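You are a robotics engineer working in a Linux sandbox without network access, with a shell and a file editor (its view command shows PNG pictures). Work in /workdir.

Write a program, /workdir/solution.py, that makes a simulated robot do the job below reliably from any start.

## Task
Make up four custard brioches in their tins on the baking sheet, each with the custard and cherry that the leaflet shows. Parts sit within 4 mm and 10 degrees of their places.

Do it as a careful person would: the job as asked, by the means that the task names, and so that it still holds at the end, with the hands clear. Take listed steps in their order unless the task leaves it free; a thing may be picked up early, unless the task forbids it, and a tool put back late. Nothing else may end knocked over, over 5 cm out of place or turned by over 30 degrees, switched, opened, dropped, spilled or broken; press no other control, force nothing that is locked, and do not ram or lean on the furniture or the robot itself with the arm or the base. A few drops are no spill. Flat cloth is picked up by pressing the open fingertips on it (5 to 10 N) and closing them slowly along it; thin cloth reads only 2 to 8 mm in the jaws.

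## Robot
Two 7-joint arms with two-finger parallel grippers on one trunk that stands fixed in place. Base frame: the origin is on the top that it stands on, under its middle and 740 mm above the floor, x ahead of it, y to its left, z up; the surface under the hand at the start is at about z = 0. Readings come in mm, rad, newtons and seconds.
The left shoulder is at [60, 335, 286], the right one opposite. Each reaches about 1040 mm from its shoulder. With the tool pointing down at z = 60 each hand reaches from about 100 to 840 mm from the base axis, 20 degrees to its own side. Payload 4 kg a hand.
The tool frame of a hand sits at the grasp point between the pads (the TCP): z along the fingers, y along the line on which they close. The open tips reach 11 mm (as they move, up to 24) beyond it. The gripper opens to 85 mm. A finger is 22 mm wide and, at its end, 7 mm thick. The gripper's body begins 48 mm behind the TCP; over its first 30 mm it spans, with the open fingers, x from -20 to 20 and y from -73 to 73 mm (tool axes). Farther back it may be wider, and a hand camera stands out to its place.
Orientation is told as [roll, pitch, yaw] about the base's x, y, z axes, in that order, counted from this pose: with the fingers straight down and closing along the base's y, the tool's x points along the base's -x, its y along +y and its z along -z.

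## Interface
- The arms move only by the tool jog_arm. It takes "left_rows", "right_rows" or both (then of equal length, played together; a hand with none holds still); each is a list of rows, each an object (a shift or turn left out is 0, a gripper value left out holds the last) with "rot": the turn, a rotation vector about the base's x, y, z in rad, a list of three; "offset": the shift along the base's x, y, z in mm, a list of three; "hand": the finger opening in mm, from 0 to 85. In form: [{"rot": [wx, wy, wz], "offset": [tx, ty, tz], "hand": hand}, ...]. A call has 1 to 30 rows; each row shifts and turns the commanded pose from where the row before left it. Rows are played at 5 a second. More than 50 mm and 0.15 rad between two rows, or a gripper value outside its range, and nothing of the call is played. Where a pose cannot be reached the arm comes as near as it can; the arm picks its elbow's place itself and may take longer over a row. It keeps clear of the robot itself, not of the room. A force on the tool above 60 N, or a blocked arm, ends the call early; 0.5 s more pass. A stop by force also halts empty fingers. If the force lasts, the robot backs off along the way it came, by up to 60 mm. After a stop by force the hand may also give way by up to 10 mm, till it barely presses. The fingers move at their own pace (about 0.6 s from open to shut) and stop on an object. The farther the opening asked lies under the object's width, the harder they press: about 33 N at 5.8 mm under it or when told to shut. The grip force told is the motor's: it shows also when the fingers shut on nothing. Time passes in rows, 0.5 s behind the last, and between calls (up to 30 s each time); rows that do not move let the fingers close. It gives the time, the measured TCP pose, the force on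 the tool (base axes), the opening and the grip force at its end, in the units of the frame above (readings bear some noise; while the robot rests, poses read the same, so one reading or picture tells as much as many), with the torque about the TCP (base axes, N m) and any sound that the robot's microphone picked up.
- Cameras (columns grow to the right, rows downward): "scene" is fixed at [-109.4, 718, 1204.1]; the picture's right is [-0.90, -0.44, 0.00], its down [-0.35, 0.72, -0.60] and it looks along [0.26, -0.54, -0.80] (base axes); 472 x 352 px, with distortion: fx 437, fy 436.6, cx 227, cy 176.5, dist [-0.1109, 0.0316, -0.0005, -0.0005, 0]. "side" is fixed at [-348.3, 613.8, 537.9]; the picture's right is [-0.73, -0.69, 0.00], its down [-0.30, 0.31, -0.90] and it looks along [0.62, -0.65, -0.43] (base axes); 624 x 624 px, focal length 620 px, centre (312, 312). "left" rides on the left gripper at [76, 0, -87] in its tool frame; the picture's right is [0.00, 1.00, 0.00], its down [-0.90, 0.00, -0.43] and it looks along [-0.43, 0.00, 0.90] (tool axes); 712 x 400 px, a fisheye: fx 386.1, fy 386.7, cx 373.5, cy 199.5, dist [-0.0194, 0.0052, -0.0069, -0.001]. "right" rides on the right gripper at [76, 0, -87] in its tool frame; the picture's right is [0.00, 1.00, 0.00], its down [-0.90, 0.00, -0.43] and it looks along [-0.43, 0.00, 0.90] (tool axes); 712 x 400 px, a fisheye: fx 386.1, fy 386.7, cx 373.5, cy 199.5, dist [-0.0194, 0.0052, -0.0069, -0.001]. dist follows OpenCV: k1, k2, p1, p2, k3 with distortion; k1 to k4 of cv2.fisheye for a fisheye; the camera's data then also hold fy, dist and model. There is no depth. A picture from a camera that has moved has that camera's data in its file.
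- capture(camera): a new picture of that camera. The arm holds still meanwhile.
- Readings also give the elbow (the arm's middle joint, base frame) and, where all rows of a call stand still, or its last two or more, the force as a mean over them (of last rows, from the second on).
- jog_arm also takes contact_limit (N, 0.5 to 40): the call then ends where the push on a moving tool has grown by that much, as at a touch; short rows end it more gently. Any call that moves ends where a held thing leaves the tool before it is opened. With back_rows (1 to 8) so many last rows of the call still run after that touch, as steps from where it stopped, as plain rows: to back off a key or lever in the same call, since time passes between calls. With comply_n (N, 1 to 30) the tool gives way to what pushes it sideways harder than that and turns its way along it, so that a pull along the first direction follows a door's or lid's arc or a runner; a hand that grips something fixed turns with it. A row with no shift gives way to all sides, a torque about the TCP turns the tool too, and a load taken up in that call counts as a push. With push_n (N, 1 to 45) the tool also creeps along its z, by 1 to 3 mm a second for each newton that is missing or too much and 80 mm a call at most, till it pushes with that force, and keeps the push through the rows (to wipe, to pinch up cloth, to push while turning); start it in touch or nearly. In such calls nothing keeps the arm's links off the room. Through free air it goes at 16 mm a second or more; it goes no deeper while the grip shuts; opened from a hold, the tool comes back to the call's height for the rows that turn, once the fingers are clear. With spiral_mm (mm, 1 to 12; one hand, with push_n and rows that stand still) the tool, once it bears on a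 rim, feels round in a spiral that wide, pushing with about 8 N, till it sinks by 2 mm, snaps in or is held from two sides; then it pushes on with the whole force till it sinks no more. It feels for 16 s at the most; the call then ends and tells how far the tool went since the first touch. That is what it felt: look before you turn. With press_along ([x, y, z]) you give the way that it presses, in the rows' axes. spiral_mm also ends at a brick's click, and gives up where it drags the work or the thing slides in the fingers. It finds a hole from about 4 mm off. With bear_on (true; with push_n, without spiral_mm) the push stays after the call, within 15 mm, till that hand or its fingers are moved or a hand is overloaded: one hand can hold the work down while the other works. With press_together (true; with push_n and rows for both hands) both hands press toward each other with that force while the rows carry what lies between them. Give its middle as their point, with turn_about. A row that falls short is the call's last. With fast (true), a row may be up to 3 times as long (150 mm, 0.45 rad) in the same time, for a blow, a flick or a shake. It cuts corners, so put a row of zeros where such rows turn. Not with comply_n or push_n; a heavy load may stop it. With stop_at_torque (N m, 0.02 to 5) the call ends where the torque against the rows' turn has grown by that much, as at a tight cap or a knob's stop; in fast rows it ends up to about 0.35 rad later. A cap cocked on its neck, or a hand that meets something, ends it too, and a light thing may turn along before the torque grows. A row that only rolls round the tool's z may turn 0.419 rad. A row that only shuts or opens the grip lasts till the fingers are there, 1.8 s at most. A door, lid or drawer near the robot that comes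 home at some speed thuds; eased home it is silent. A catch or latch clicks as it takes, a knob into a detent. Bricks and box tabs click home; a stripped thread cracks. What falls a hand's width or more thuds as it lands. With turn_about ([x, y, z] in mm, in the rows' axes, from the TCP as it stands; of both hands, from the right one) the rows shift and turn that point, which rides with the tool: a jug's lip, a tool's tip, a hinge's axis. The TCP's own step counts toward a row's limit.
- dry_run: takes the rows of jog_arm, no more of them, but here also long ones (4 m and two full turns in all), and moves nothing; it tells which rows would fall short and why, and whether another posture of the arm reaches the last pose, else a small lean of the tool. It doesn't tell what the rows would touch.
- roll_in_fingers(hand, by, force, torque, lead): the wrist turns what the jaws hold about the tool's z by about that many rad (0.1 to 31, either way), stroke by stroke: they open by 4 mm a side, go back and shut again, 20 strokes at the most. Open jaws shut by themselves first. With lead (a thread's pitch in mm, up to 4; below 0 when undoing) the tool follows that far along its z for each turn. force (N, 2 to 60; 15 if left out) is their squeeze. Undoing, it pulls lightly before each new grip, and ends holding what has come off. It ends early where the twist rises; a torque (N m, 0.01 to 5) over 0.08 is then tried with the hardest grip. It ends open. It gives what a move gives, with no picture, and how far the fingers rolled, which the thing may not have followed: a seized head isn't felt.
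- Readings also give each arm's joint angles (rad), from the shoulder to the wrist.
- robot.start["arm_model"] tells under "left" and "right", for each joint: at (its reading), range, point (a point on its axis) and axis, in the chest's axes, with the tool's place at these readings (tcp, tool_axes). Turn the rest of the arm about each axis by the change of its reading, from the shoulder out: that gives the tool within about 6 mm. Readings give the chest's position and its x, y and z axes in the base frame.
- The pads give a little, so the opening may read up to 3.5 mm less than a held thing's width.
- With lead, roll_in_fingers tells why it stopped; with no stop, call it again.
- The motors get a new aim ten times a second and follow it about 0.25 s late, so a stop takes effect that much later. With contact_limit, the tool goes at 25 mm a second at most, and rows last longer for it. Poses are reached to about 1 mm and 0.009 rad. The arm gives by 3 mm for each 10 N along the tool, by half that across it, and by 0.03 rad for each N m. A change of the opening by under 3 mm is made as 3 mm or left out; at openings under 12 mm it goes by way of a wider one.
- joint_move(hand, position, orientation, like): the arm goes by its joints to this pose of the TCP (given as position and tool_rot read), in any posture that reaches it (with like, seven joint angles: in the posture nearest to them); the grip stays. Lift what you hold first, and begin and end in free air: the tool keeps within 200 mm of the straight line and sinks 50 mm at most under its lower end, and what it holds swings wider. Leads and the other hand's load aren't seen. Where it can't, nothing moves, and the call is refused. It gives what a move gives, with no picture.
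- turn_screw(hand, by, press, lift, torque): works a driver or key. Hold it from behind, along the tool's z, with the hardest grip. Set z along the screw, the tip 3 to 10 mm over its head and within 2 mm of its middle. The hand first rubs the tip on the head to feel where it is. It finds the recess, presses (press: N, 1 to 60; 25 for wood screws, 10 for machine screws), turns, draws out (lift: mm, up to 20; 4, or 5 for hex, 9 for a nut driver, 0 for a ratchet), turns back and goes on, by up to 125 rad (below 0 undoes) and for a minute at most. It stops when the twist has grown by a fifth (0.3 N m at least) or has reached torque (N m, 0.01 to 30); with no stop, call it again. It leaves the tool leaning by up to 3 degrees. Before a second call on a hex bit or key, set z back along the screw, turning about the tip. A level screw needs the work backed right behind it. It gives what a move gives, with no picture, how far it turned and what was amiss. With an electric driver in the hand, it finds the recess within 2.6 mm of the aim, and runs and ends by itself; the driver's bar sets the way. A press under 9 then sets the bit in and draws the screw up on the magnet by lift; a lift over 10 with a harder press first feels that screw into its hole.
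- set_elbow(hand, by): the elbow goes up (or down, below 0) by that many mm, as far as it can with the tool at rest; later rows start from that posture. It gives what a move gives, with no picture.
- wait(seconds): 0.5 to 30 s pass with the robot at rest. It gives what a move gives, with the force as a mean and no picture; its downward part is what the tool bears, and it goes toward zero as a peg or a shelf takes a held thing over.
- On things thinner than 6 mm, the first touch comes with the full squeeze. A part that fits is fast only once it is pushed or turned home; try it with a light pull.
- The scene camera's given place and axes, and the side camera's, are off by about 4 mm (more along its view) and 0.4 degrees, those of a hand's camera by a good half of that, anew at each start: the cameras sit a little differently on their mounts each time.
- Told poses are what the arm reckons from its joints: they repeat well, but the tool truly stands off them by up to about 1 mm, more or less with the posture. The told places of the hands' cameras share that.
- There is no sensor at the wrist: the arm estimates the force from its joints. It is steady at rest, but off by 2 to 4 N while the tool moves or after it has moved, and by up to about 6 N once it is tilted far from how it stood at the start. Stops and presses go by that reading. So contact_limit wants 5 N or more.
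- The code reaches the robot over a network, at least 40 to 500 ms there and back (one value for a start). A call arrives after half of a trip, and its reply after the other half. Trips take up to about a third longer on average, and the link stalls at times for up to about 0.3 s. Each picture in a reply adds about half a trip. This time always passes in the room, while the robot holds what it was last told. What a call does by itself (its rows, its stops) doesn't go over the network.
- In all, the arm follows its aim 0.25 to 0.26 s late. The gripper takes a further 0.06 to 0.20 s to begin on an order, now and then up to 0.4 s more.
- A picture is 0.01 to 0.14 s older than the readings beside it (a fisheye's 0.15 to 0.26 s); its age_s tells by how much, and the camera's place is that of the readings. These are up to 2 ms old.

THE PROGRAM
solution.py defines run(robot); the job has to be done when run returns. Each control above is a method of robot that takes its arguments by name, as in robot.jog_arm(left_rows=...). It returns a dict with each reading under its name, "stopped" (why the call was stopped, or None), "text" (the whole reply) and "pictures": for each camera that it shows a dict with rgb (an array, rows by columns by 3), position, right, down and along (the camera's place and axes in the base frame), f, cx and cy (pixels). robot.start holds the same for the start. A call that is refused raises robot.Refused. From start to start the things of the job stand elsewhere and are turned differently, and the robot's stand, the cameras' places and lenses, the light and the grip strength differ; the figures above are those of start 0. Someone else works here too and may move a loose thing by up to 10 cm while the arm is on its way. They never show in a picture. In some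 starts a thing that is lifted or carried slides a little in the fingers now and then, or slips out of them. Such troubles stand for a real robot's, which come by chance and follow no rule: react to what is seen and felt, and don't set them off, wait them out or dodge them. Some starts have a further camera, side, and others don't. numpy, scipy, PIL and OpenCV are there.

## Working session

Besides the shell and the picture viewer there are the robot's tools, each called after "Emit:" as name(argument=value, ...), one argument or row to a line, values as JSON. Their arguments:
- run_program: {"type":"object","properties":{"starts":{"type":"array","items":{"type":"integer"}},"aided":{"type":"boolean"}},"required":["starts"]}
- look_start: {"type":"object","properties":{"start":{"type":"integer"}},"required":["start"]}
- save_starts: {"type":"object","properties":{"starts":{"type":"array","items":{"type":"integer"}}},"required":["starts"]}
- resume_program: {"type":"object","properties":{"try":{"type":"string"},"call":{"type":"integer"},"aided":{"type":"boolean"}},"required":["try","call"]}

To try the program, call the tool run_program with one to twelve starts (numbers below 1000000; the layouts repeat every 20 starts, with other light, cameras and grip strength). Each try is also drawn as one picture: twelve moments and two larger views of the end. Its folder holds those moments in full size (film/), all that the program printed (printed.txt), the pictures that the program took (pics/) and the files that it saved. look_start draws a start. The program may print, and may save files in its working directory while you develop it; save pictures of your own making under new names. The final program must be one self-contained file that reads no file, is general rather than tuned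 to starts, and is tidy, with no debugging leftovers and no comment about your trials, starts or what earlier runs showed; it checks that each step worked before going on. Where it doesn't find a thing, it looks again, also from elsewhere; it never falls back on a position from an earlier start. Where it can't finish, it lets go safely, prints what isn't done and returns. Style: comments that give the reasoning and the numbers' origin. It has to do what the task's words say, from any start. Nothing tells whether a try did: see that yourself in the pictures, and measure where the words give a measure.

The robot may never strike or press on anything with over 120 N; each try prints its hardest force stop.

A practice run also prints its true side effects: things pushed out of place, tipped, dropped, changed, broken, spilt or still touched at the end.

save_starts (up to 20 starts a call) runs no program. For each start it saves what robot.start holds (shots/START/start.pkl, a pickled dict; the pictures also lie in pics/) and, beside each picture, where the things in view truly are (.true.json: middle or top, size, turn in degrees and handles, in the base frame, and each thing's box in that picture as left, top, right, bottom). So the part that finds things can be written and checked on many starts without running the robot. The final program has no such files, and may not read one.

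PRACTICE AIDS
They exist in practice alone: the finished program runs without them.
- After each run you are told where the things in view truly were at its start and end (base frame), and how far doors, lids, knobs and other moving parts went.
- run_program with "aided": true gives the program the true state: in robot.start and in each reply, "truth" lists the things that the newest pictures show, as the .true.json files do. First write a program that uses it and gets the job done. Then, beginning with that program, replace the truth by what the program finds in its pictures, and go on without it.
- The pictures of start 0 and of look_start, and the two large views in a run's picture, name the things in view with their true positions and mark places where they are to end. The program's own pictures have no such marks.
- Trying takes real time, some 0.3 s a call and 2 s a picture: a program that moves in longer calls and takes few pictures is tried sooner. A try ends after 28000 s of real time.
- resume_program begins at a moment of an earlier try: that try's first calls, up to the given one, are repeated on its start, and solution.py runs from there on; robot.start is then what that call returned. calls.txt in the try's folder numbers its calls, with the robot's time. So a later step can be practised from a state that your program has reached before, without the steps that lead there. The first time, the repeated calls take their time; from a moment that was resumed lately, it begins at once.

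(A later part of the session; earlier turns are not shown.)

```bash
cd /workdir && cat build.sh && ls src && wc -l src/*
```

```text
#!/bin/bash
# build.sh dev|final
cd /workdir
if [ "$1" = final ]; then cat src/[a-w]_*.py > solution.py; else cat src/[a-w]_*.py src/x_log.py src/x_trace.py $2 > solution.py; fi
python3 -m py_compile solution.py && wc -l solution.py
a_head.py
b_view.py
c_parts.py
d_scene.py
e_arm.py
f_plan.py
g_job.py
x_base.py
x_data.py
x_drop.py
x_grip.py
x_grip10.py
x_grip2.py
x_grip3.py
x_grip4.py
x_grip5.py
x_grip6.py
x_grip7.py
x_grip8.py
x_grip9.py
x_log.py
x_survey.py
x_trace.py
    63 src/a_head.py
   368 src/b_view.py
   167 src/c_parts.py
   513 src/d_scene.py
   211 src/e_arm.py
   226 src/f_plan.py
   395 src/g_job.py
    66 src/x_base.py
    34 src/x_data.py
    34 src/x_drop.py
    39 src/x_grip.py
    39 src/x_grip10.py
    26 src/x_grip2.py
    40 src/x_grip3.py
    43 src/x_grip4.py
    35 src/x_grip5.py
    43 src/x_grip6.py
    36 src/x_grip7.py
    46 src/x_grip8.py
    48 src/x_grip9.py
    30 src/x_log.py
    18 src/x_survey.py
    70 src/x_trace.py
  2590 total
```

```bash
cd /workdir && cat src/x_drop.py && ./build.sh dev src/x_drop.py
```

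```text
# dev stress: let go of the load now and then, to exercise the recovery
_job=[]
_init=Job.__init__
def _init2(s,robot):
    _init(s,robot); _job.append(s)
    s.rng=np.random.default_rng(int(abs(robot.start['left_position'][0]*10+robot.start['right_position'][1]*100)))
    s.drop_at=set(s.rng.choice(np.arange(1,19),3,replace=False).tolist()); s.picks=0; s.drop_in=None
    log('drops at',s.drop_at)
Job.__init__=_init2
_co=Job.close_on
def _co2(s,p,g):
    _co(s,p,g); s.picks+=1
    s.drop_in=int(s.rng.choice([0,1,1])) if s.picks in s.drop_at else None
Job.close_on=_co2
_jog=Arm.jog
def _jog2(s,rows,**o):
    j=_job[0]
    if j.grip and j.drop_in is not None and not o and any(np.linalg.norm(r.get('offset',[0]))>2 for r in rows):
        if j.drop_in==0:
            j.drop_in=None; k=int(j.rng.integers(1,len(rows)+1)); q=j.load.kind.squeeze
            _jog(s,rows[:k]+[{'hand':q+12},{'hand':q}])
            log('      DROP',j.load,rr(s.pose))
            return 'the held thing left the tool'
        j.drop_in-=1
    return _jog(s,rows,**o)
Arm.jog=_jog2
_adv=Job.advance
def _adv2(s,k):
    if not hasattr(s,'shift_at'): s.shift_at=int(s.rng.integers(1,7)) if s.rng.random()<0.3 else -1
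    if s.picks==s.shift_at:
        s.shift_at=-1; old=s.scene.sheet; s.scene.sheet=Slab(old.centre+[-20,35,0],old.heading+0.05,old.half); s.scene._carry_stacks(old); log('      FAKE SHIFT')
    return _adv(s,k)
Job.advance=_adv2
2077 solution.py
```

Emit:
run_program(
  starts=[627,633,603,602,641,646],
  aided=true,
)

```text
start 627: the program ran to its end; ended at 859 s after 682 calls; force stops 0; side effects: none; picture: runs/023_start627/film.png
truly, at the start (base frame, mm): ringed baking sheet middle [345.0, -200.0, 19.0], turned -90.0 degrees; silver fluted tin middle [234.0, 258.0, 25.0], turned 163.0 degrees; hollowed dough ball middle [243.0, -32.0, 32.0], turned -74.0 degrees; set vanilla custard middle [485.0, -400.0, 23.0], turned 177.0 degrees; red candied cherry middle [300.0, -380.0, 21.0], turned -90.0 degrees; silver fluted tin middle [470.0, 225.0, 25.0], turned -27.0 degrees; hollowed dough ball middle [509.0, 136.0, 32.0], turned 180.0 degrees; set vanilla custard middle [467.0, -611.0, 23.0], turned -169.0 degrees; red candied cherry middle [240.0, -445.0, 21.0], turned -90.0 degrees; black fluted tin middle [455.0, 42.0, 25.0], turned 93.0 degrees; hollowed dough ball middle [306.0, -536.0, 32.0], turned -19.0 degrees; set chocolate custard middle [343.0, -651.0, 23.0], turned -105.0 degrees; green candied cherry middle [240.0, -380.0, 21.0], turned -90.0 degrees; black fluted tin middle [168.0, -164.0, 19.0], turned -18.0 degrees; hollowed dough ball middle [363.0, -462.0, 32.0], turned 172.0 degrees; set chocolate custard middle [165.0, -431.0, 11.0], turned -12.0 degrees
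truly, at the end (base frame, mm): ringed baking sheet middle [345.0, -200.0, 19.0], turned -90.0 degrees; silver fluted tin middle [296.0, -150.0, 29.0], turned 171.0 degrees; hollowed dough ball middle [297.0, -150.0, 39.0], turned -75.0 degrees; set vanilla custard middle [296.0, -151.0, 58.0], turned 176.0 degrees; red candied cherry middle [295.0, -150.0, 73.0], turned -89.0 degrees; silver fluted tin middle [394.0, -250.0, 29.0], turned -104.0 degrees; hollowed dough ball middle [394.0, -150.0, 39.0], turned 180.0 degrees; set vanilla custard middle [394.0, -251.0, 58.0], turned -170.0 degrees; red candied cherry middle [394.0, -251.0, 72.0], turned -91.0 degrees; black fluted tin middle [394.0, -150.0, 29.0], turned 95.0 degrees; hollowed dough ball middle [296.0, -249.0, 39.0], turned -15.0 degrees; set chocolate custard middle [295.0, -250.0, 58.0], turned -74.0 degrees; green candied cherry middle [393.0, -150.0, 72.0], turned -92.0 degrees; black fluted tin middle [296.0, -249.0, 29.0], turned -15.0 degrees; hollowed dough ball middle [394.0, -251.0, 39.0], turned 171.0 degrees; set chocolate custard middle [393.0, -150.0, 58.0], turned -13.0 degrees
Taking stock: the part has slipped out of the fingers.
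Taking stock: the part has slipped out of the fingers.
Taking stock: the part has slipped out of the fingers.
All four brioches are made up.

start 633: the program ran to its end; ended at 1221 s after 995 calls; force stops 0; side effects: none; picture: runs/023_start633/film.png
truly, at the start (base frame, mm): ringed baking sheet middle [345.0, -100.0, 19.0], turned -90.0 degrees; silver fluted tin middle [337.0, 358.0, 25.0], turned 126.0 degrees; hollowed dough ball middle [447.0, 391.0, 22.0], turned 4.0 degrees; set vanilla custard middle [475.0, -260.0, 23.0], turned -114.0 degrees; red candied cherry middle [300.0, -280.0, 21.0], turned -90.0 degrees; silver fluted tin middle [315.0, 81.0, 25.0], turned 44.0 degrees; hollowed dough ball middle [211.0, 224.0, 32.0], turned -36.0 degrees; set vanilla custard middle [506.0, -444.0, 23.0], turned -113.0 degrees; red candied cherry middle [240.0, -345.0, 21.0], turned -90.0 degrees; black fluted tin middle [212.0, 316.0, 25.0], turned 63.0 degrees; hollowed dough ball middle [406.0, -591.0, 22.0], turned -58.0 degrees; set chocolate custard middle [165.0, -367.0, 13.0], turned 96.0 degrees; green candied cherry middle [240.0, -280.0, 21.0], turned -90.0 degrees; black fluted tin middle [457.0, 258.0, 25.0], turned 89.0 degrees; hollowed dough ball middle [150.0, -289.0, 22.0], turned -146.0 degrees; set chocolate custard middle [392.0, -416.0, 23.0], turned 34.0 degrees
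truly, at the end (base frame, mm): ringed baking sheet middle [345.0, -100.0, 19.0], turned -90.0 degrees; silver fluted tin middle [395.0, -151.0, 29.0], turned 127.0 degrees; hollowed dough ball middle [396.0, -50.0, 39.0], turned -15.0 degrees; set vanilla custard middle [296.0, -49.0, 58.0], turned -112.0 degrees; red candied cherry middle [296.0, -49.0, 72.0], turned -92.0 degrees; silver fluted tin middle [296.0, -49.0, 29.0], turned 48.0 degrees; hollowed dough ball middle [297.0, -48.0, 39.0], turned -38.0 degrees; set vanilla custard middle [395.0, -150.0, 58.0], turned -112.0 degrees; red candied cherry middle [395.0, -150.0, 72.0], turned -91.0 degrees; black fluted tin middle [296.0, -149.0, 29.0], turned 93.0 degrees; hollowed dough ball middle [296.0, -150.0, 39.0], turned -76.0 degrees; set chocolate custard middle [295.0, -150.0, 58.0], turned 10.0 degrees; green candied cherry middle [394.0, -50.0, 72.0], turned -89.0 degrees; black fluted tin middle [396.0, -50.0, 29.0], turned 89.0 degrees; hollowed dough ball middle [395.0, -150.0, 39.0], turned -105.0 degrees; set chocolate custard middle [395.0, -50.0, 58.0], turned 35.0 degrees
Taking stock: the part has slipped out of the fingers.
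Taking stock: the dough ball isn't where it was.
Taking stock: the part has slipped out of the fingers.
Taking stock: the part has slipped out of the fingers.
All four brioches are made up.

start 603: the program ran to its end; ended at 1137 s after 1008 calls; force stops 0; side effects: none; picture: runs/023_start603/film.png
truly, at the start (base frame, mm): ringed baking sheet middle [345.0, 100.0, 19.0], turned -90.0 degrees; silver fluted tin middle [167.0, 114.0, 19.0], turned -17.0 degrees; hollowed dough ball middle [324.0, 424.0, 32.0], turned 101.0 degrees; set vanilla custard middle [493.0, 51.0, 23.0], turned -129.0 degrees; red candied cherry middle [300.0, -80.0, 21.0], turned -90.0 degrees; silver fluted tin middle [297.0, 540.0, 25.0], turned 170.0 degrees; hollowed dough ball middle [207.0, 261.0, 32.0], turned 137.0 degrees; set vanilla custard middle [367.0, -193.0, 23.0], turned 2.0 degrees; red candied cherry middle [240.0, -145.0, 21.0], turned -90.0 degrees; black fluted tin middle [324.0, 257.0, 25.0], turned 96.0 degrees; hollowed dough ball middle [452.0, -310.0, 32.0], turned 25.0 degrees; set chocolate custard middle [249.0, -220.0, 23.0], turned 114.0 degrees; green candied cherry middle [240.0, -80.0, 21.0], turned -90.0 degrees; black fluted tin middle [460.0, 407.0, 25.0], turned -52.0 degrees; hollowed dough ball middle [465.0, -147.0, 32.0], turned -8.0 degrees; set chocolate custard middle [454.0, -211.0, 23.0], turned 105.0 degrees
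truly, at the end (base frame, mm): ringed baking sheet middle [345.0, 100.0, 19.0], turned -90.0 degrees; silver fluted tin middle [395.0, 49.0, 29.0], turned -15.0 degrees; hollowed dough ball middle [394.0, 152.0, 39.0], turned 104.0 degrees; set vanilla custard middle [294.0, 150.0, 58.0], turned -129.0 degrees; red candied cherry middle [294.0, 150.0, 72.0], turned -91.0 degrees; silver fluted tin middle [296.0, 149.0, 29.0], turned 169.0 degrees; hollowed dough ball middle [295.0, 149.0, 39.0], turned 135.0 degrees; set vanilla custard middle [395.0, 49.0, 58.0], turned -2.0 degrees; red candied cherry middle [395.0, 49.0, 72.0], turned -90.0 degrees; black fluted tin middle [395.0, 151.0, 29.0], turned 97.0 degrees; hollowed dough ball middle [296.0, 50.0, 39.0], turned 24.0 degrees; set chocolate custard middle [395.0, 151.0, 57.0], turned 154.0 degrees; green candied cherry middle [396.0, 153.0, 72.0], turned -169.0 degrees; black fluted tin middle [295.0, 50.0, 29.0], turned -51.0 degrees; hollowed dough ball middle [395.0, 48.0, 39.0], turned -7.0 degrees; set chocolate custard middle [296.0, 50.0, 58.0], turned 135.0 degrees
Taking stock: the part has slipped out of the fingers.
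Taking stock: the silver tin isn't where it was.
Taking stock: the part has slipped out of the fingers.
Taking stock: the part has slipped out of the fingers.
Taking stock: the chocolate custard doesn't sit right.
Taking stock: the green cherry doesn't sit right.
Taking stock: the green cherry doesn't sit right.
Taking stock: the chocolate custard isn't where it was.
All four brioches are made up.

start 602: the program ran to its end; ended at 1102 s after 798 calls; force stops 0; side effects: none; picture: runs/023_start602/film.png
truly, at the start (base frame, mm): ringed baking sheet middle [345.0, -100.0, 19.0], turned -90.0 degrees; silver fluted tin middle [249.0, 268.0, 25.0], turned -27.0 degrees; hollowed dough ball middle [366.0, 386.0, 22.0], turned 118.0 degrees; set vanilla custard middle [490.0, -73.0, 23.0], turned -18.0 degrees; red candied cherry middle [300.0, -280.0, 21.0], turned -90.0 degrees; silver fluted tin middle [167.0, -39.0, 19.0], turned 109.0 degrees; hollowed dough ball middle [498.0, 194.0, 32.0], turned -5.0 degrees; set vanilla custard middle [509.0, -375.0, 23.0], turned 72.0 degrees; red candied cherry middle [240.0, -345.0, 21.0], turned -90.0 degrees; black fluted tin middle [237.0, 85.0, 25.0], turned -62.0 degrees; hollowed dough ball middle [303.0, -547.0, 32.0], turned -106.0 degrees; set chocolate custard middle [372.0, -331.0, 23.0], turned -130.0 degrees; green candied cherry middle [240.0, -280.0, 21.0], turned -90.0 degrees; black fluted tin middle [397.0, 275.0, 25.0], turned 139.0 degrees; hollowed dough ball middle [220.0, -494.0, 32.0], turned -79.0 degrees; set chocolate custard middle [183.0, -305.0, 23.0], turned 46.0 degrees
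truly, at the end (base frame, mm): ringed baking sheet middle [345.0, -100.0, 19.0], turned -90.0 degrees; silver fluted tin middle [294.0, -49.0, 29.0], turned -28.0 degrees; hollowed dough ball middle [295.0, -150.0, 39.0], turned 105.0 degrees; set vanilla custard middle [293.0, -49.0, 58.0], turned -17.0 degrees; red candied cherry middle [294.0, -49.0, 72.0], turned -91.0 degrees; silver fluted tin middle [395.0, -151.0, 29.0], turned 113.0 degrees; hollowed dough ball middle [294.0, -48.0, 39.0], turned -9.0 degrees; set vanilla custard middle [396.0, -150.0, 58.0], turned 73.0 degrees; red candied cherry middle [396.0, -150.0, 72.0], turned -91.0 degrees; black fluted tin middle [393.0, -50.0, 29.0], turned -63.0 degrees; hollowed dough ball middle [394.0, -50.0, 39.0], turned -105.0 degrees; set chocolate custard middle [394.0, -51.0, 58.0], turned -68.0 degrees; green candied cherry middle [394.0, -51.0, 72.0], turned -90.0 degrees; black fluted tin middle [295.0, -150.0, 29.0], turned 138.0 degrees; hollowed dough ball middle [397.0, -151.0, 39.0], turned -81.0 degrees; set chocolate custard middle [295.0, -150.0, 58.0], turned 2.0 degrees
Taking stock: the part has slipped out of the fingers.
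Taking stock: the dough ball isn't where it was.
Taking stock: the part has slipped out of the fingers.
Taking stock: the part has slipped out of the fingers.
All four brioches are made up.

start 641: the program ran to its end; ended at 904 s after 742 calls; force stops 0; side effects: none; picture: runs/023_start641/film.png
truly, at the start (base frame, mm): ringed baking sheet middle [331.0, -94.0, 19.0], turned -91.0 degrees; silver fluted tin middle [176.0, 214.0, 25.0], turned 11.0 degrees; hollowed dough ball middle [474.0, 155.0, 32.0], turned 97.0 degrees; set vanilla custard middle [488.0, -65.0, 23.0], turned -7.0 degrees; red candied cherry middle [283.0, -273.0, 21.0], turned -91.0 degrees; silver fluted tin middle [419.0, 353.0, 25.0], turned -58.0 degrees; hollowed dough ball middle [317.0, 307.0, 32.0], turned -109.0 degrees; set vanilla custard middle [235.0, -408.0, 23.0], turned -110.0 degrees; red candied cherry middle [222.0, -337.0, 21.0], turned -91.0 degrees; black fluted tin middle [201.0, 327.0, 25.0], turned -89.0 degrees; hollowed dough ball middle [484.0, -435.0, 32.0], turned 56.0 degrees; set chocolate custard middle [361.0, -341.0, 23.0], turned -114.0 degrees; green candied cherry middle [223.0, -272.0, 21.0], turned -91.0 degrees; black fluted tin middle [522.0, 236.0, 20.0], turned -38.0 degrees; hollowed dough ball middle [312.0, -472.0, 32.0], turned 37.0 degrees; set chocolate custard middle [287.0, -584.0, 13.0], turned -175.0 degrees
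truly, at the end (base frame, mm): ringed baking sheet middle [331.0, -94.0, 19.0], turned -91.0 degrees; silver fluted tin middle [281.0, -42.0, 29.0], turned 12.0 degrees; hollowed dough ball middle [281.0, -44.0, 39.0], turned 98.0 degrees; set vanilla custard middle [281.0, -43.0, 58.0], turned -7.0 degrees; red candied cherry middle [281.0, -43.0, 72.0], turned -93.0 degrees; silver fluted tin middle [379.0, -144.0, 29.0], turned -56.0 degrees; hollowed dough ball middle [382.0, -45.0, 39.0], turned -109.0 degrees; set vanilla custard middle [379.0, -145.0, 58.0], turned -110.0 degrees; red candied cherry middle [379.0, -145.0, 72.0], turned -93.0 degrees; black fluted tin middle [381.0, -44.0, 29.0], turned -134.0 degrees; hollowed dough ball middle [379.0, -145.0, 39.0], turned 55.0 degrees; set chocolate custard middle [380.0, -44.0, 58.0], turned -113.0 degrees; green candied cherry middle [381.0, -44.0, 72.0], turned -91.0 degrees; black fluted tin middle [280.0, -142.0, 29.0], turned 45.0 degrees; hollowed dough ball middle [279.0, -143.0, 39.0], turned 38.0 degrees; set chocolate custard middle [279.0, -143.0, 58.0], turned 112.0 degrees
Taking stock: the part has slipped out of the fingers.
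Taking stock: the part has slipped out of the fingers.
Taking stock: the part has slipped out of the fingers.
All four brioches are made up.

start 646: the program ran to its end; ended at 882 s after 725 calls; force stops 0; side effects: none; picture: runs/023_start646/film.png
truly, at the start (base frame, mm): ringed baking sheet middle [345.0, -200.0, 19.0], turned -90.0 degrees; silver fluted tin middle [224.0, 78.0, 25.0], turned 0.0 degrees; hollowed dough ball middle [420.0, 3.0, 32.0], turned -103.0 degrees; set vanilla custard middle [491.0, -334.0, 23.0], turned 106.0 degrees; red candied cherry middle [300.0, -380.0, 21.0], turned -90.0 degrees; silver fluted tin middle [316.0, 109.0, 25.0], turned -99.0 degrees; hollowed dough ball middle [490.0, 49.0, 32.0], turned -91.0 degrees; set vanilla custard middle [388.0, -519.0, 23.0], turned 164.0 degrees; red candied cherry middle [240.0, -445.0, 21.0], turned -90.0 degrees; black fluted tin middle [402.0, 164.0, 25.0], turned 173.0 degrees; hollowed dough ball middle [297.0, -656.0, 32.0], turned 153.0 degrees; set chocolate custard middle [163.0, -326.0, 13.0], turned -90.0 degrees; green candied cherry middle [240.0, -380.0, 21.0], turned -90.0 degrees; black fluted tin middle [402.0, 280.0, 20.0], turned -9.0 degrees; hollowed dough ball middle [403.0, -659.0, 32.0], turned 81.0 degrees; set chocolate custard middle [502.0, -471.0, 23.0], turned -46.0 degrees
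truly, at the end (base frame, mm): ringed baking sheet middle [345.0, -200.0, 19.0], turned -90.0 degrees; silver fluted tin middle [295.0, -149.0, 29.0], turned 1.0 degrees; hollowed dough ball middle [296.0, -149.0, 39.0], turned -105.0 degrees; set vanilla custard middle [297.0, -149.0, 58.0], turned 107.0 degrees; red candied cherry middle [297.0, -149.0, 72.0], turned -76.0 degrees; silver fluted tin middle [394.0, -250.0, 29.0], turned -99.0 degrees; hollowed dough ball middle [396.0, -250.0, 39.0], turned -91.0 degrees; set vanilla custard middle [396.0, -250.0, 58.0], turned 165.0 degrees; red candied cherry middle [396.0, -250.0, 72.0], turned -89.0 degrees; black fluted tin middle [394.0, -150.0, 29.0], turned 172.0 degrees; hollowed dough ball middle [304.0, -261.0, 47.0], turned 179.0 degrees; set chocolate custard middle [163.0, -326.0, 13.0], turned -90.0 degrees; green candied cherry middle [395.0, -149.0, 72.0], turned -60.0 degrees; black fluted tin middle [297.0, -250.0, 36.0], turned -81.0 degrees; hollowed dough ball middle [395.0, -150.0, 39.0], turned 79.0 degrees; set chocolate custard middle [395.0, -149.0, 58.0], turned -45.0 degrees
Taking stock: the part has slipped out of the fingers.
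Taking stock: the dough ball isn't where it was.
Not done: black tin on ring 4, dough ball on ring 4, chocolate custard on ring 4, green cherry on ring 4.
```

```bash
cd /workdir && python3 verdict.py 023 2>&1 | tail -40; wc -l runs/023_start646/log.txt; grep -n -i "DROP\|stock\|FAKE\|setback\|NoGrip\|no grip" runs/023_start646/log.txt | head -40
```

```text
602 worst 2.2 ['green3?'] calls 798 pics 103 time 1102 cpu 59 takes 21 
      ! the part has slipped out of the fingers
      ! the dough ball isn't where it was
      ! the part has slipped out of the fingers
      ! the part has slipped out of the fingers
603 worst 3.2 ['green2 d3.2 z72 t167', 'green3?'] calls 1008 pics 150 time 1136 cpu 78 takes 28 
      ! the part has slipped out of the fingers
      ! the silver tin isn't where it was
      ! the part has slipped out of the fingers
      ! the part has slipped out of the fingers
      ! the chocolate custard doesn't sit right
      ! the green cherry doesn't sit right
      ! the green cherry doesn't sit right
      ! the chocolate custard isn't where it was
627 worst 2.0 ['green3?'] calls 682 pics 92 time 858 cpu 59 takes 19 
      ! the part has slipped out of the fingers
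      ! the part has slipped out of the fingers
      ! the part has slipped out of the fingers
633 worst 2.8 ['green3?'] calls 995 pics 124 time 1221 cpu 67 takes 24 
      ! the part has slipped out of the fingers
      ! the dough ball isn't where it was
      ! the part has slipped out of the fingers
      ! the part has slipped out of the fingers
641 worst 2.1 ['green3?'] calls 742 pics 103 time 904 cpu 58 takes 21 
      ! the part has slipped out of the fingers
      ! the part has slipped out of the fingers
      ! the part has slipped out of the fingers
646 worst 14.2 ['black3 d2.0 z36 t46', 'dough3 d14.2 z47 t26', 'chocolate3?', 'green3?'] calls 725 pics 195 time 882 cpu 128 takes 16 
      ! the part has slipped out of the fingers
      ! the dough ball isn't where it was
489 runs/023_start646/log.txt
1:drops at {9, 18, 17}
146:      DROP dough ball [304.9, -268.1, 104.9, -1.0, -0.0]
150:   !! SETBACK the part has slipped out of the fingers
427:  !! SETBACK the dough ball isn't where it was
```

View /workdir/runs/023_start646/film.png

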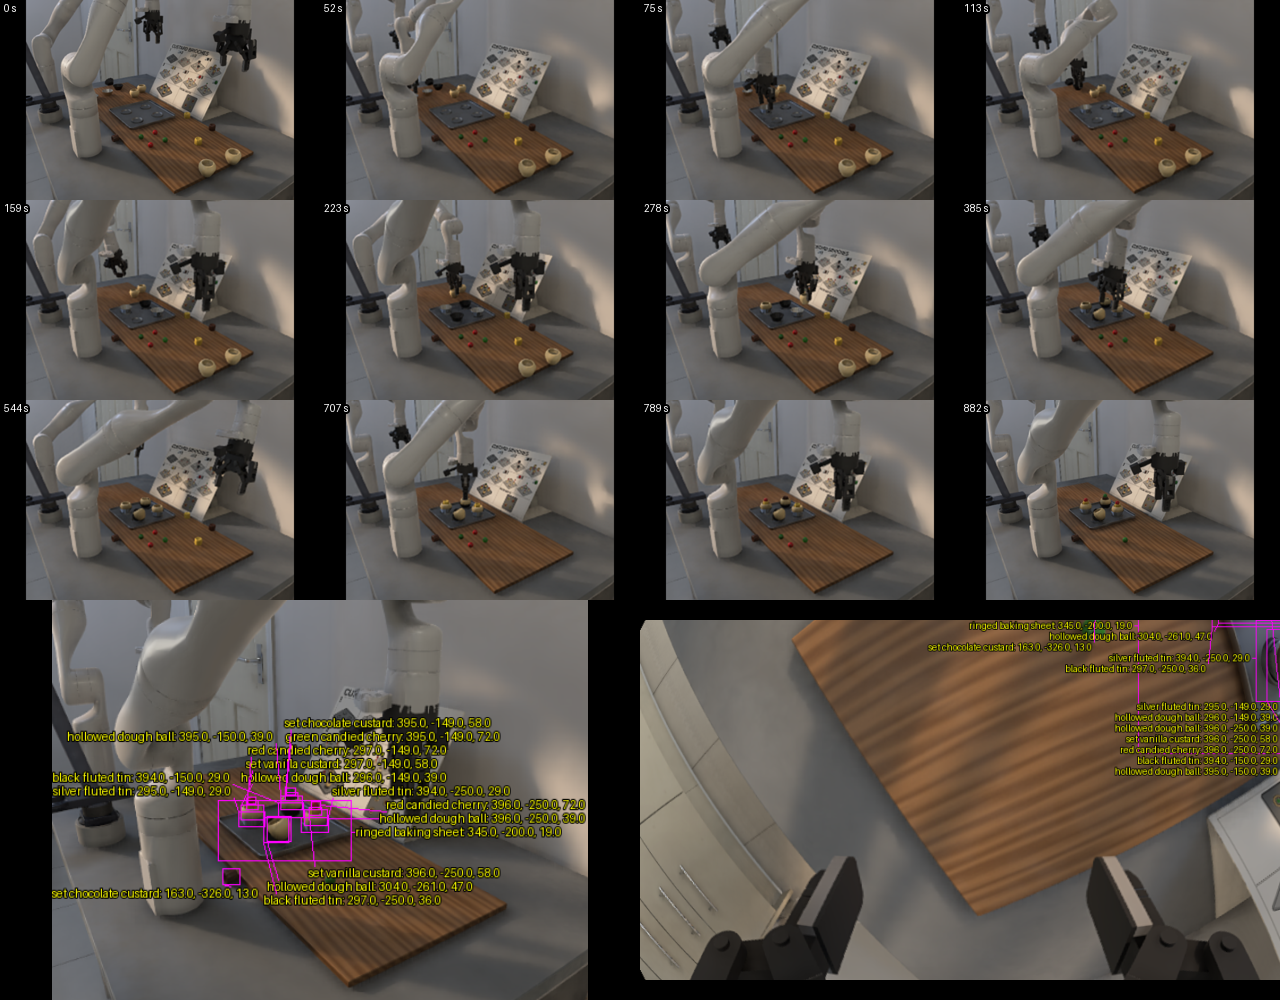

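```bash
cd /workdir && sed -n 138,200p runs/023_start646/log.txt | cut -c1-230; echo ....; sed -n 420,440p runs/023_start646/log.txt | cut -c1-230
```

```text
   refresh -> dough ball@[297.0, -653.7, 32.0] t0 az15 s0.75 [true err [-0.0, 2.3, -0.0] tilt 0] lacking {}
  #276 t348 close_on dough ball@[297.0, -653.7, 32.0] t0 az15 s0.75 right [296.99, -653.73, 54.8, -1.05, 0.0] o74 c1.3
    firmness -> w46.8 f1.10
   close_on -> w46.8 f1.4
 #284 t359 leave 3 True
   measure_load -> load [-0.1, 0.0, 23.1] [-0.0, -0.01, -1.0] seen [-0.3, 0.3, 23.1] s0.60 w46.8 f1.1 TRUE [-1.7, -0.1, 22.5] tilt 1 vs 0
   check_top -> True black tin n1 off [0.4, 1.0] s0.71 tilt 0.0 s0.71 [true err [-0.4, 1.3, -0.0] tilt 0]
  #289 t362 set_down right [295.12, -249.54, 64.61, -1.05, -0.0] o74 c1.1
      DROP dough ball [304.9, -268.1, 104.9, -1.0, -0.0]
    firmness -> w46.5 f0.03
    firmness -> w46.5 f0.00
    measure_load -> load [-0.1, 0.0, 23.1] [-0.0, -0.01, -1.0] seen [-1.3, 1.1, 22.2] s0.04 w46.5 f0.0 TRUE [5.6, 1.1, 57.8] tilt 33 vs 0
   !! SETBACK the part has slipped out of the fingers
#297 t371 recover 3
 #297 t371 check_sheet
   refit_sheet -> 0.84 [344.6, -199.4] 0.0
    perched -> dough ball@[302.8, -262.9, 45.4] t32 az115 s0.62 [true err [-0.2, 0.1, -1.6] tilt 33]
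   refresh -> vanilla custard@[491.3, -333.9, 23.0] t0 az93 s0.87 [true err [0.3, 0.1, 0.0] tilt 0]; red cherry@[299.9, -380.0, 20.3] t0 az3 s0.92 [true err [-0.1, -0.0, -0.7] tilt 0] lacking {'dough': 1}
   check_top -> True dough ball n3 off [1.4, 1.8] s0.77 tilt 2.3 s0.78 [true err [-0.1, 1.4, -1.5] tilt 0]
   check_top -> True dough ball n3 off [1.1, 0.7] s0.80 tilt 0.7 s0.80 [true err [-0.3, 1.3, -1.3] tilt 0]
   check_top -> True dough ball n3 off [0.2, -0.1] s0.78 tilt 0.3 s0.78 [true err [-0.2, 0.5, -1.3] tilt 0]
   check_top -> False black tin n3 off [-0.3, 0.9] s0.08 tilt 0.0 s0.08 [true err [-2.6, 1.5, -8.0] tilt 46]
   check_top -> False black tin n3 off [-0.1, 0.7] s0.02 tilt 0.0 s0.02 [true err [-2.4, 1.3, -8.0] tilt 46]
   perched -> black tin@[298.6, -241.8, 29.1] t63 az-89 s0.23 [true err [1.6, 8.2, -7.9] tilt 46]
 #316 t385 park
 #318 t390 survey
   refit_sheet -> 0.65 [345.0, -200.3] 0.1
   perched -> black tin@[294.7, -250.7, 28.4] t6 az-8 s0.00 [true err [-2.3, -0.7, -8.6] tilt 46]
    tell_ends -> vanilla custard@[296.8, -150.6, 57.8] t0 az-44 s0.00 [true err [-194.2, 183.4, 34.8] tilt 0] -9.00/+0.93 -9.00/+0.95 -9.00/+0.86
   perched -> vanilla custard@[296.8, -150.6, 57.8] t0 az-44 s0.00 [true err [-194.2, 183.4, 34.8] tilt 0]
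    tell_ends -> vanilla custard@[393.4, -249.8, 56.8] t1 az-152 s0.00 [true err [-97.6, 84.2, 33.8] tilt 0] -9.00/+0.98 -9.00/+0.73 -9.00/+0.71
   perched -> vanilla custard@[393.4, -249.8, 56.8] t1 az-152 s0.00 [true err [-97.6, 84.2, 33.8] tilt 0]
    tell_ends -> vanilla custard@[393.6, -149.7, 58.4] t1 az-10 s0.00 [true err [-97.4, 184.3, 35.4] tilt 0] -9.00/+0.93 -9.00/+0.87 -9.00/+0.81
   perched -> vanilla custard@[393.6, -149.7, 58.4] t1 az-10 s0.00 [true err [-97.4, 184.3, 35.4] tilt 0]
    tell_ends -> chocolate custard@[296.9, -150.6, 57.7] t0 az-47 s0.00 [true err [133.9, 175.4, 44.7] tilt 90] -9.00/+0.93 -9.00/+0.95 -9.00/+0.86
   perched -> chocolate custard@[296.9, -150.6, 57.7] t0 az-47 s0.00 [true err [133.9, 175.4, 44.7] tilt 90]
    tell_ends -> chocolate custard@[393.4, -249.8, 56.8] t1 az176 s0.00 [true err [230.4, 76.2, 43.8] tilt 90] -9.00/+0.98 -9.00/+0.72 -9.00/+0.72
   perched -> chocolate custard@[393.4, -249.8, 56.8] t1 az176 s0.00 [true err [230.4, 76.2, 43.8] tilt 90]
    tell_ends -> chocolate custard@[394.7, -150.0, 58.1] t0 az36 s0.00 [true err [231.7, 176.0, 45.1] tilt 90] -9.00/+0.93 -9.00/+0.87 -9.00/+0.82
   perched -> chocolate custard@[394.7, -150.0, 58.1] t0 az36 s0.00 [true err [231.7, 176.0, 45.1] tilt 90]
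  survey -> True
      vanilla custard@[388.1, -518.7, 23.0] t0 az160 s0.86
      vanilla custard@[491.5, -333.8, 23.0] t0 az-144 s0.85
      chocolate custard@[502.0, -470.6, 23.0] t0 az-166 s0.83
      chocolate custard@[163.0, -326.7, 12.6] t89 az-176 s0.72
      red cherry@[239.5, -445.5, 20.3] t0 az-169 s0.83
      red cherry@[299.8, -380.1, 20.3] t0 az-4 s0.88
      green cherry@[300.0, -445.0, 20.3] t0 az-6 s0.93
      green cherry@[239.7, -380.6, 20.3] t0 az176 s0.89
#343 t415 advance 3
 #343 t415 park
 #343 t415 survey
   refit_sheet -> 0.65 [345.1, -200.0] -0.1
   perched -> black tin@[301.1, -243.0, 28.9] t67 az-96 s0.42 [true err [4.1, 7.0, -8.1] tilt 46]
    tell_ends -> vanilla custard@[294.6, -150.2, 57.3] t0 az-5 s0.00 [true err [-196.4, 183.8, 34.3] tilt 0] -9.00/+0.98 -9.00/+0.79 -9.00/+0.78
   perched -> vanilla custard@[294.6, -150.2, 57.3] t0 az-5 s0.00 [true err [-196.4, 183.8, 34.3] tilt 0]
    tell_ends -> vanilla custard@[393.9, -249.3, 57.6] t0 az-152 s0.00 [true err [-97.1, 84.7, 34.6] tilt 0] -9.00/+0.95 -9.00/+0.92 -9.00/+0.84
   perched -> vanilla custard@[393.9, -249.3, 57.6] t0 az-152 s0.00 [true err [-97.1, 84.7, 34.6] tilt 0]
    tell_ends -> vanilla custard@[393.2, -150.2, 57.7] t1 az175 s0.00 [true err [-97.8, 183.8, 34.7] tilt 0] -9.00/+1.00 -9.00/+0.81 -9.00/+0.77
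   perched -> vanilla custard@[393.2, -150.2, 57.7] t1 az175 s0.00 [true err [-97.8, 183.8, 34.7] tilt 0]
    tell_ends -> chocolate custard@[294.5, -150.4, 57.2] t0 az20 s0.00 [true err [131.5, 175.6, 44.2] tilt 90] -9.00/+0.98 -9.00/+0.80 -9.00/+0.78
   perched -> chocolate custard@[294.5, -150.4, 57.2] t0 az20 s0.00 [true err [131.5, 175.6, 44.2] tilt 90]
    tell_ends -> chocolate custard@[393.9, -249.3, 57.6] t0 az-142 s0.00 [true err [230.9, 76.7, 44.6] tilt 90] -9.00/+0.95 -9.00/+0.92 -9.00/+0.84
....
   check_top -> True red cherry n1 off [2.5, 1.1] s0.92 tilt 0.0 s0.92 [true err [0.1, 0.0, -0.0] tilt 0]
#609 t742 advance 1
 #609 t742 take dough ball@[309.1, -254.6, 37.7] t63 az86 s0.48 red cherry@[394.7, -249.9, 72.0] t0 az0 s0.00 False
  #609 t742 examine dough ball@[309.1, -254.6, 37.7] t63 az86 s0.48
     perched -> black tin@[301.0, -253.7, 34.5] t177 az156 s0.04 [true err [4.0, -3.7, -2.5] tilt 46]
    refresh ->  lacking {'black': 1, 'dough': 1}
   examine -> dough ball@[305.6, -258.5, 37.9] t66 az73 s0.20 [true err [2.6, 4.5, -9.1] tilt 33]
  !! SETBACK the dough ball isn't where it was
#619 t749 recover 1
 #619 t749 check_sheet
   refit_sheet -> 0.70 [345.0, -200.0] 0.0
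    perched -> black tin@[299.6, -253.5, 37.8] t175 az5 s0.08 [true err [2.6, -3.5, 0.8] tilt 46]
   refresh ->  lacking {'black': 1, 'dough': 1}
   check_top -> True red cherry n3 off [2.0, 1.0] s0.93 tilt 4.8 s0.94 [true err [-0.0, -0.1, 0.0] tilt 0]
    tell_ends -> vanilla custard@[395.4, -249.5, 58.0] t0 az83 s0.78 [true err [-0.6, 0.5, 0.0] tilt 0] -9.00/+0.88 -9.00/+0.87 -9.00/+0.79
   check_top -> True vanilla custard n3 off [0.3, 0.5] s0.77 tilt 1.1 s0.77 [true err [-0.7, 0.6, 0.1] tilt 0]
    tell_ends -> chocolate custard@[395.0, -149.5, 58.0] t0 az-38 s0.54 [true err [-1.0, -0.5, -0.0] tilt 0] -9.00/+0.88 -9.00/+0.87 -9.00/+0.79
   check_top -> True chocolate custard n3 off [0.3, 0.6] s0.54 tilt 6.6 s0.55 [true err [-0.7, -0.4, -0.4] tilt 0]
 #629 t757 park
 #631 t764 survey
   refit_sheet -> 0.64 [345.1, -200.2] -0.1
```

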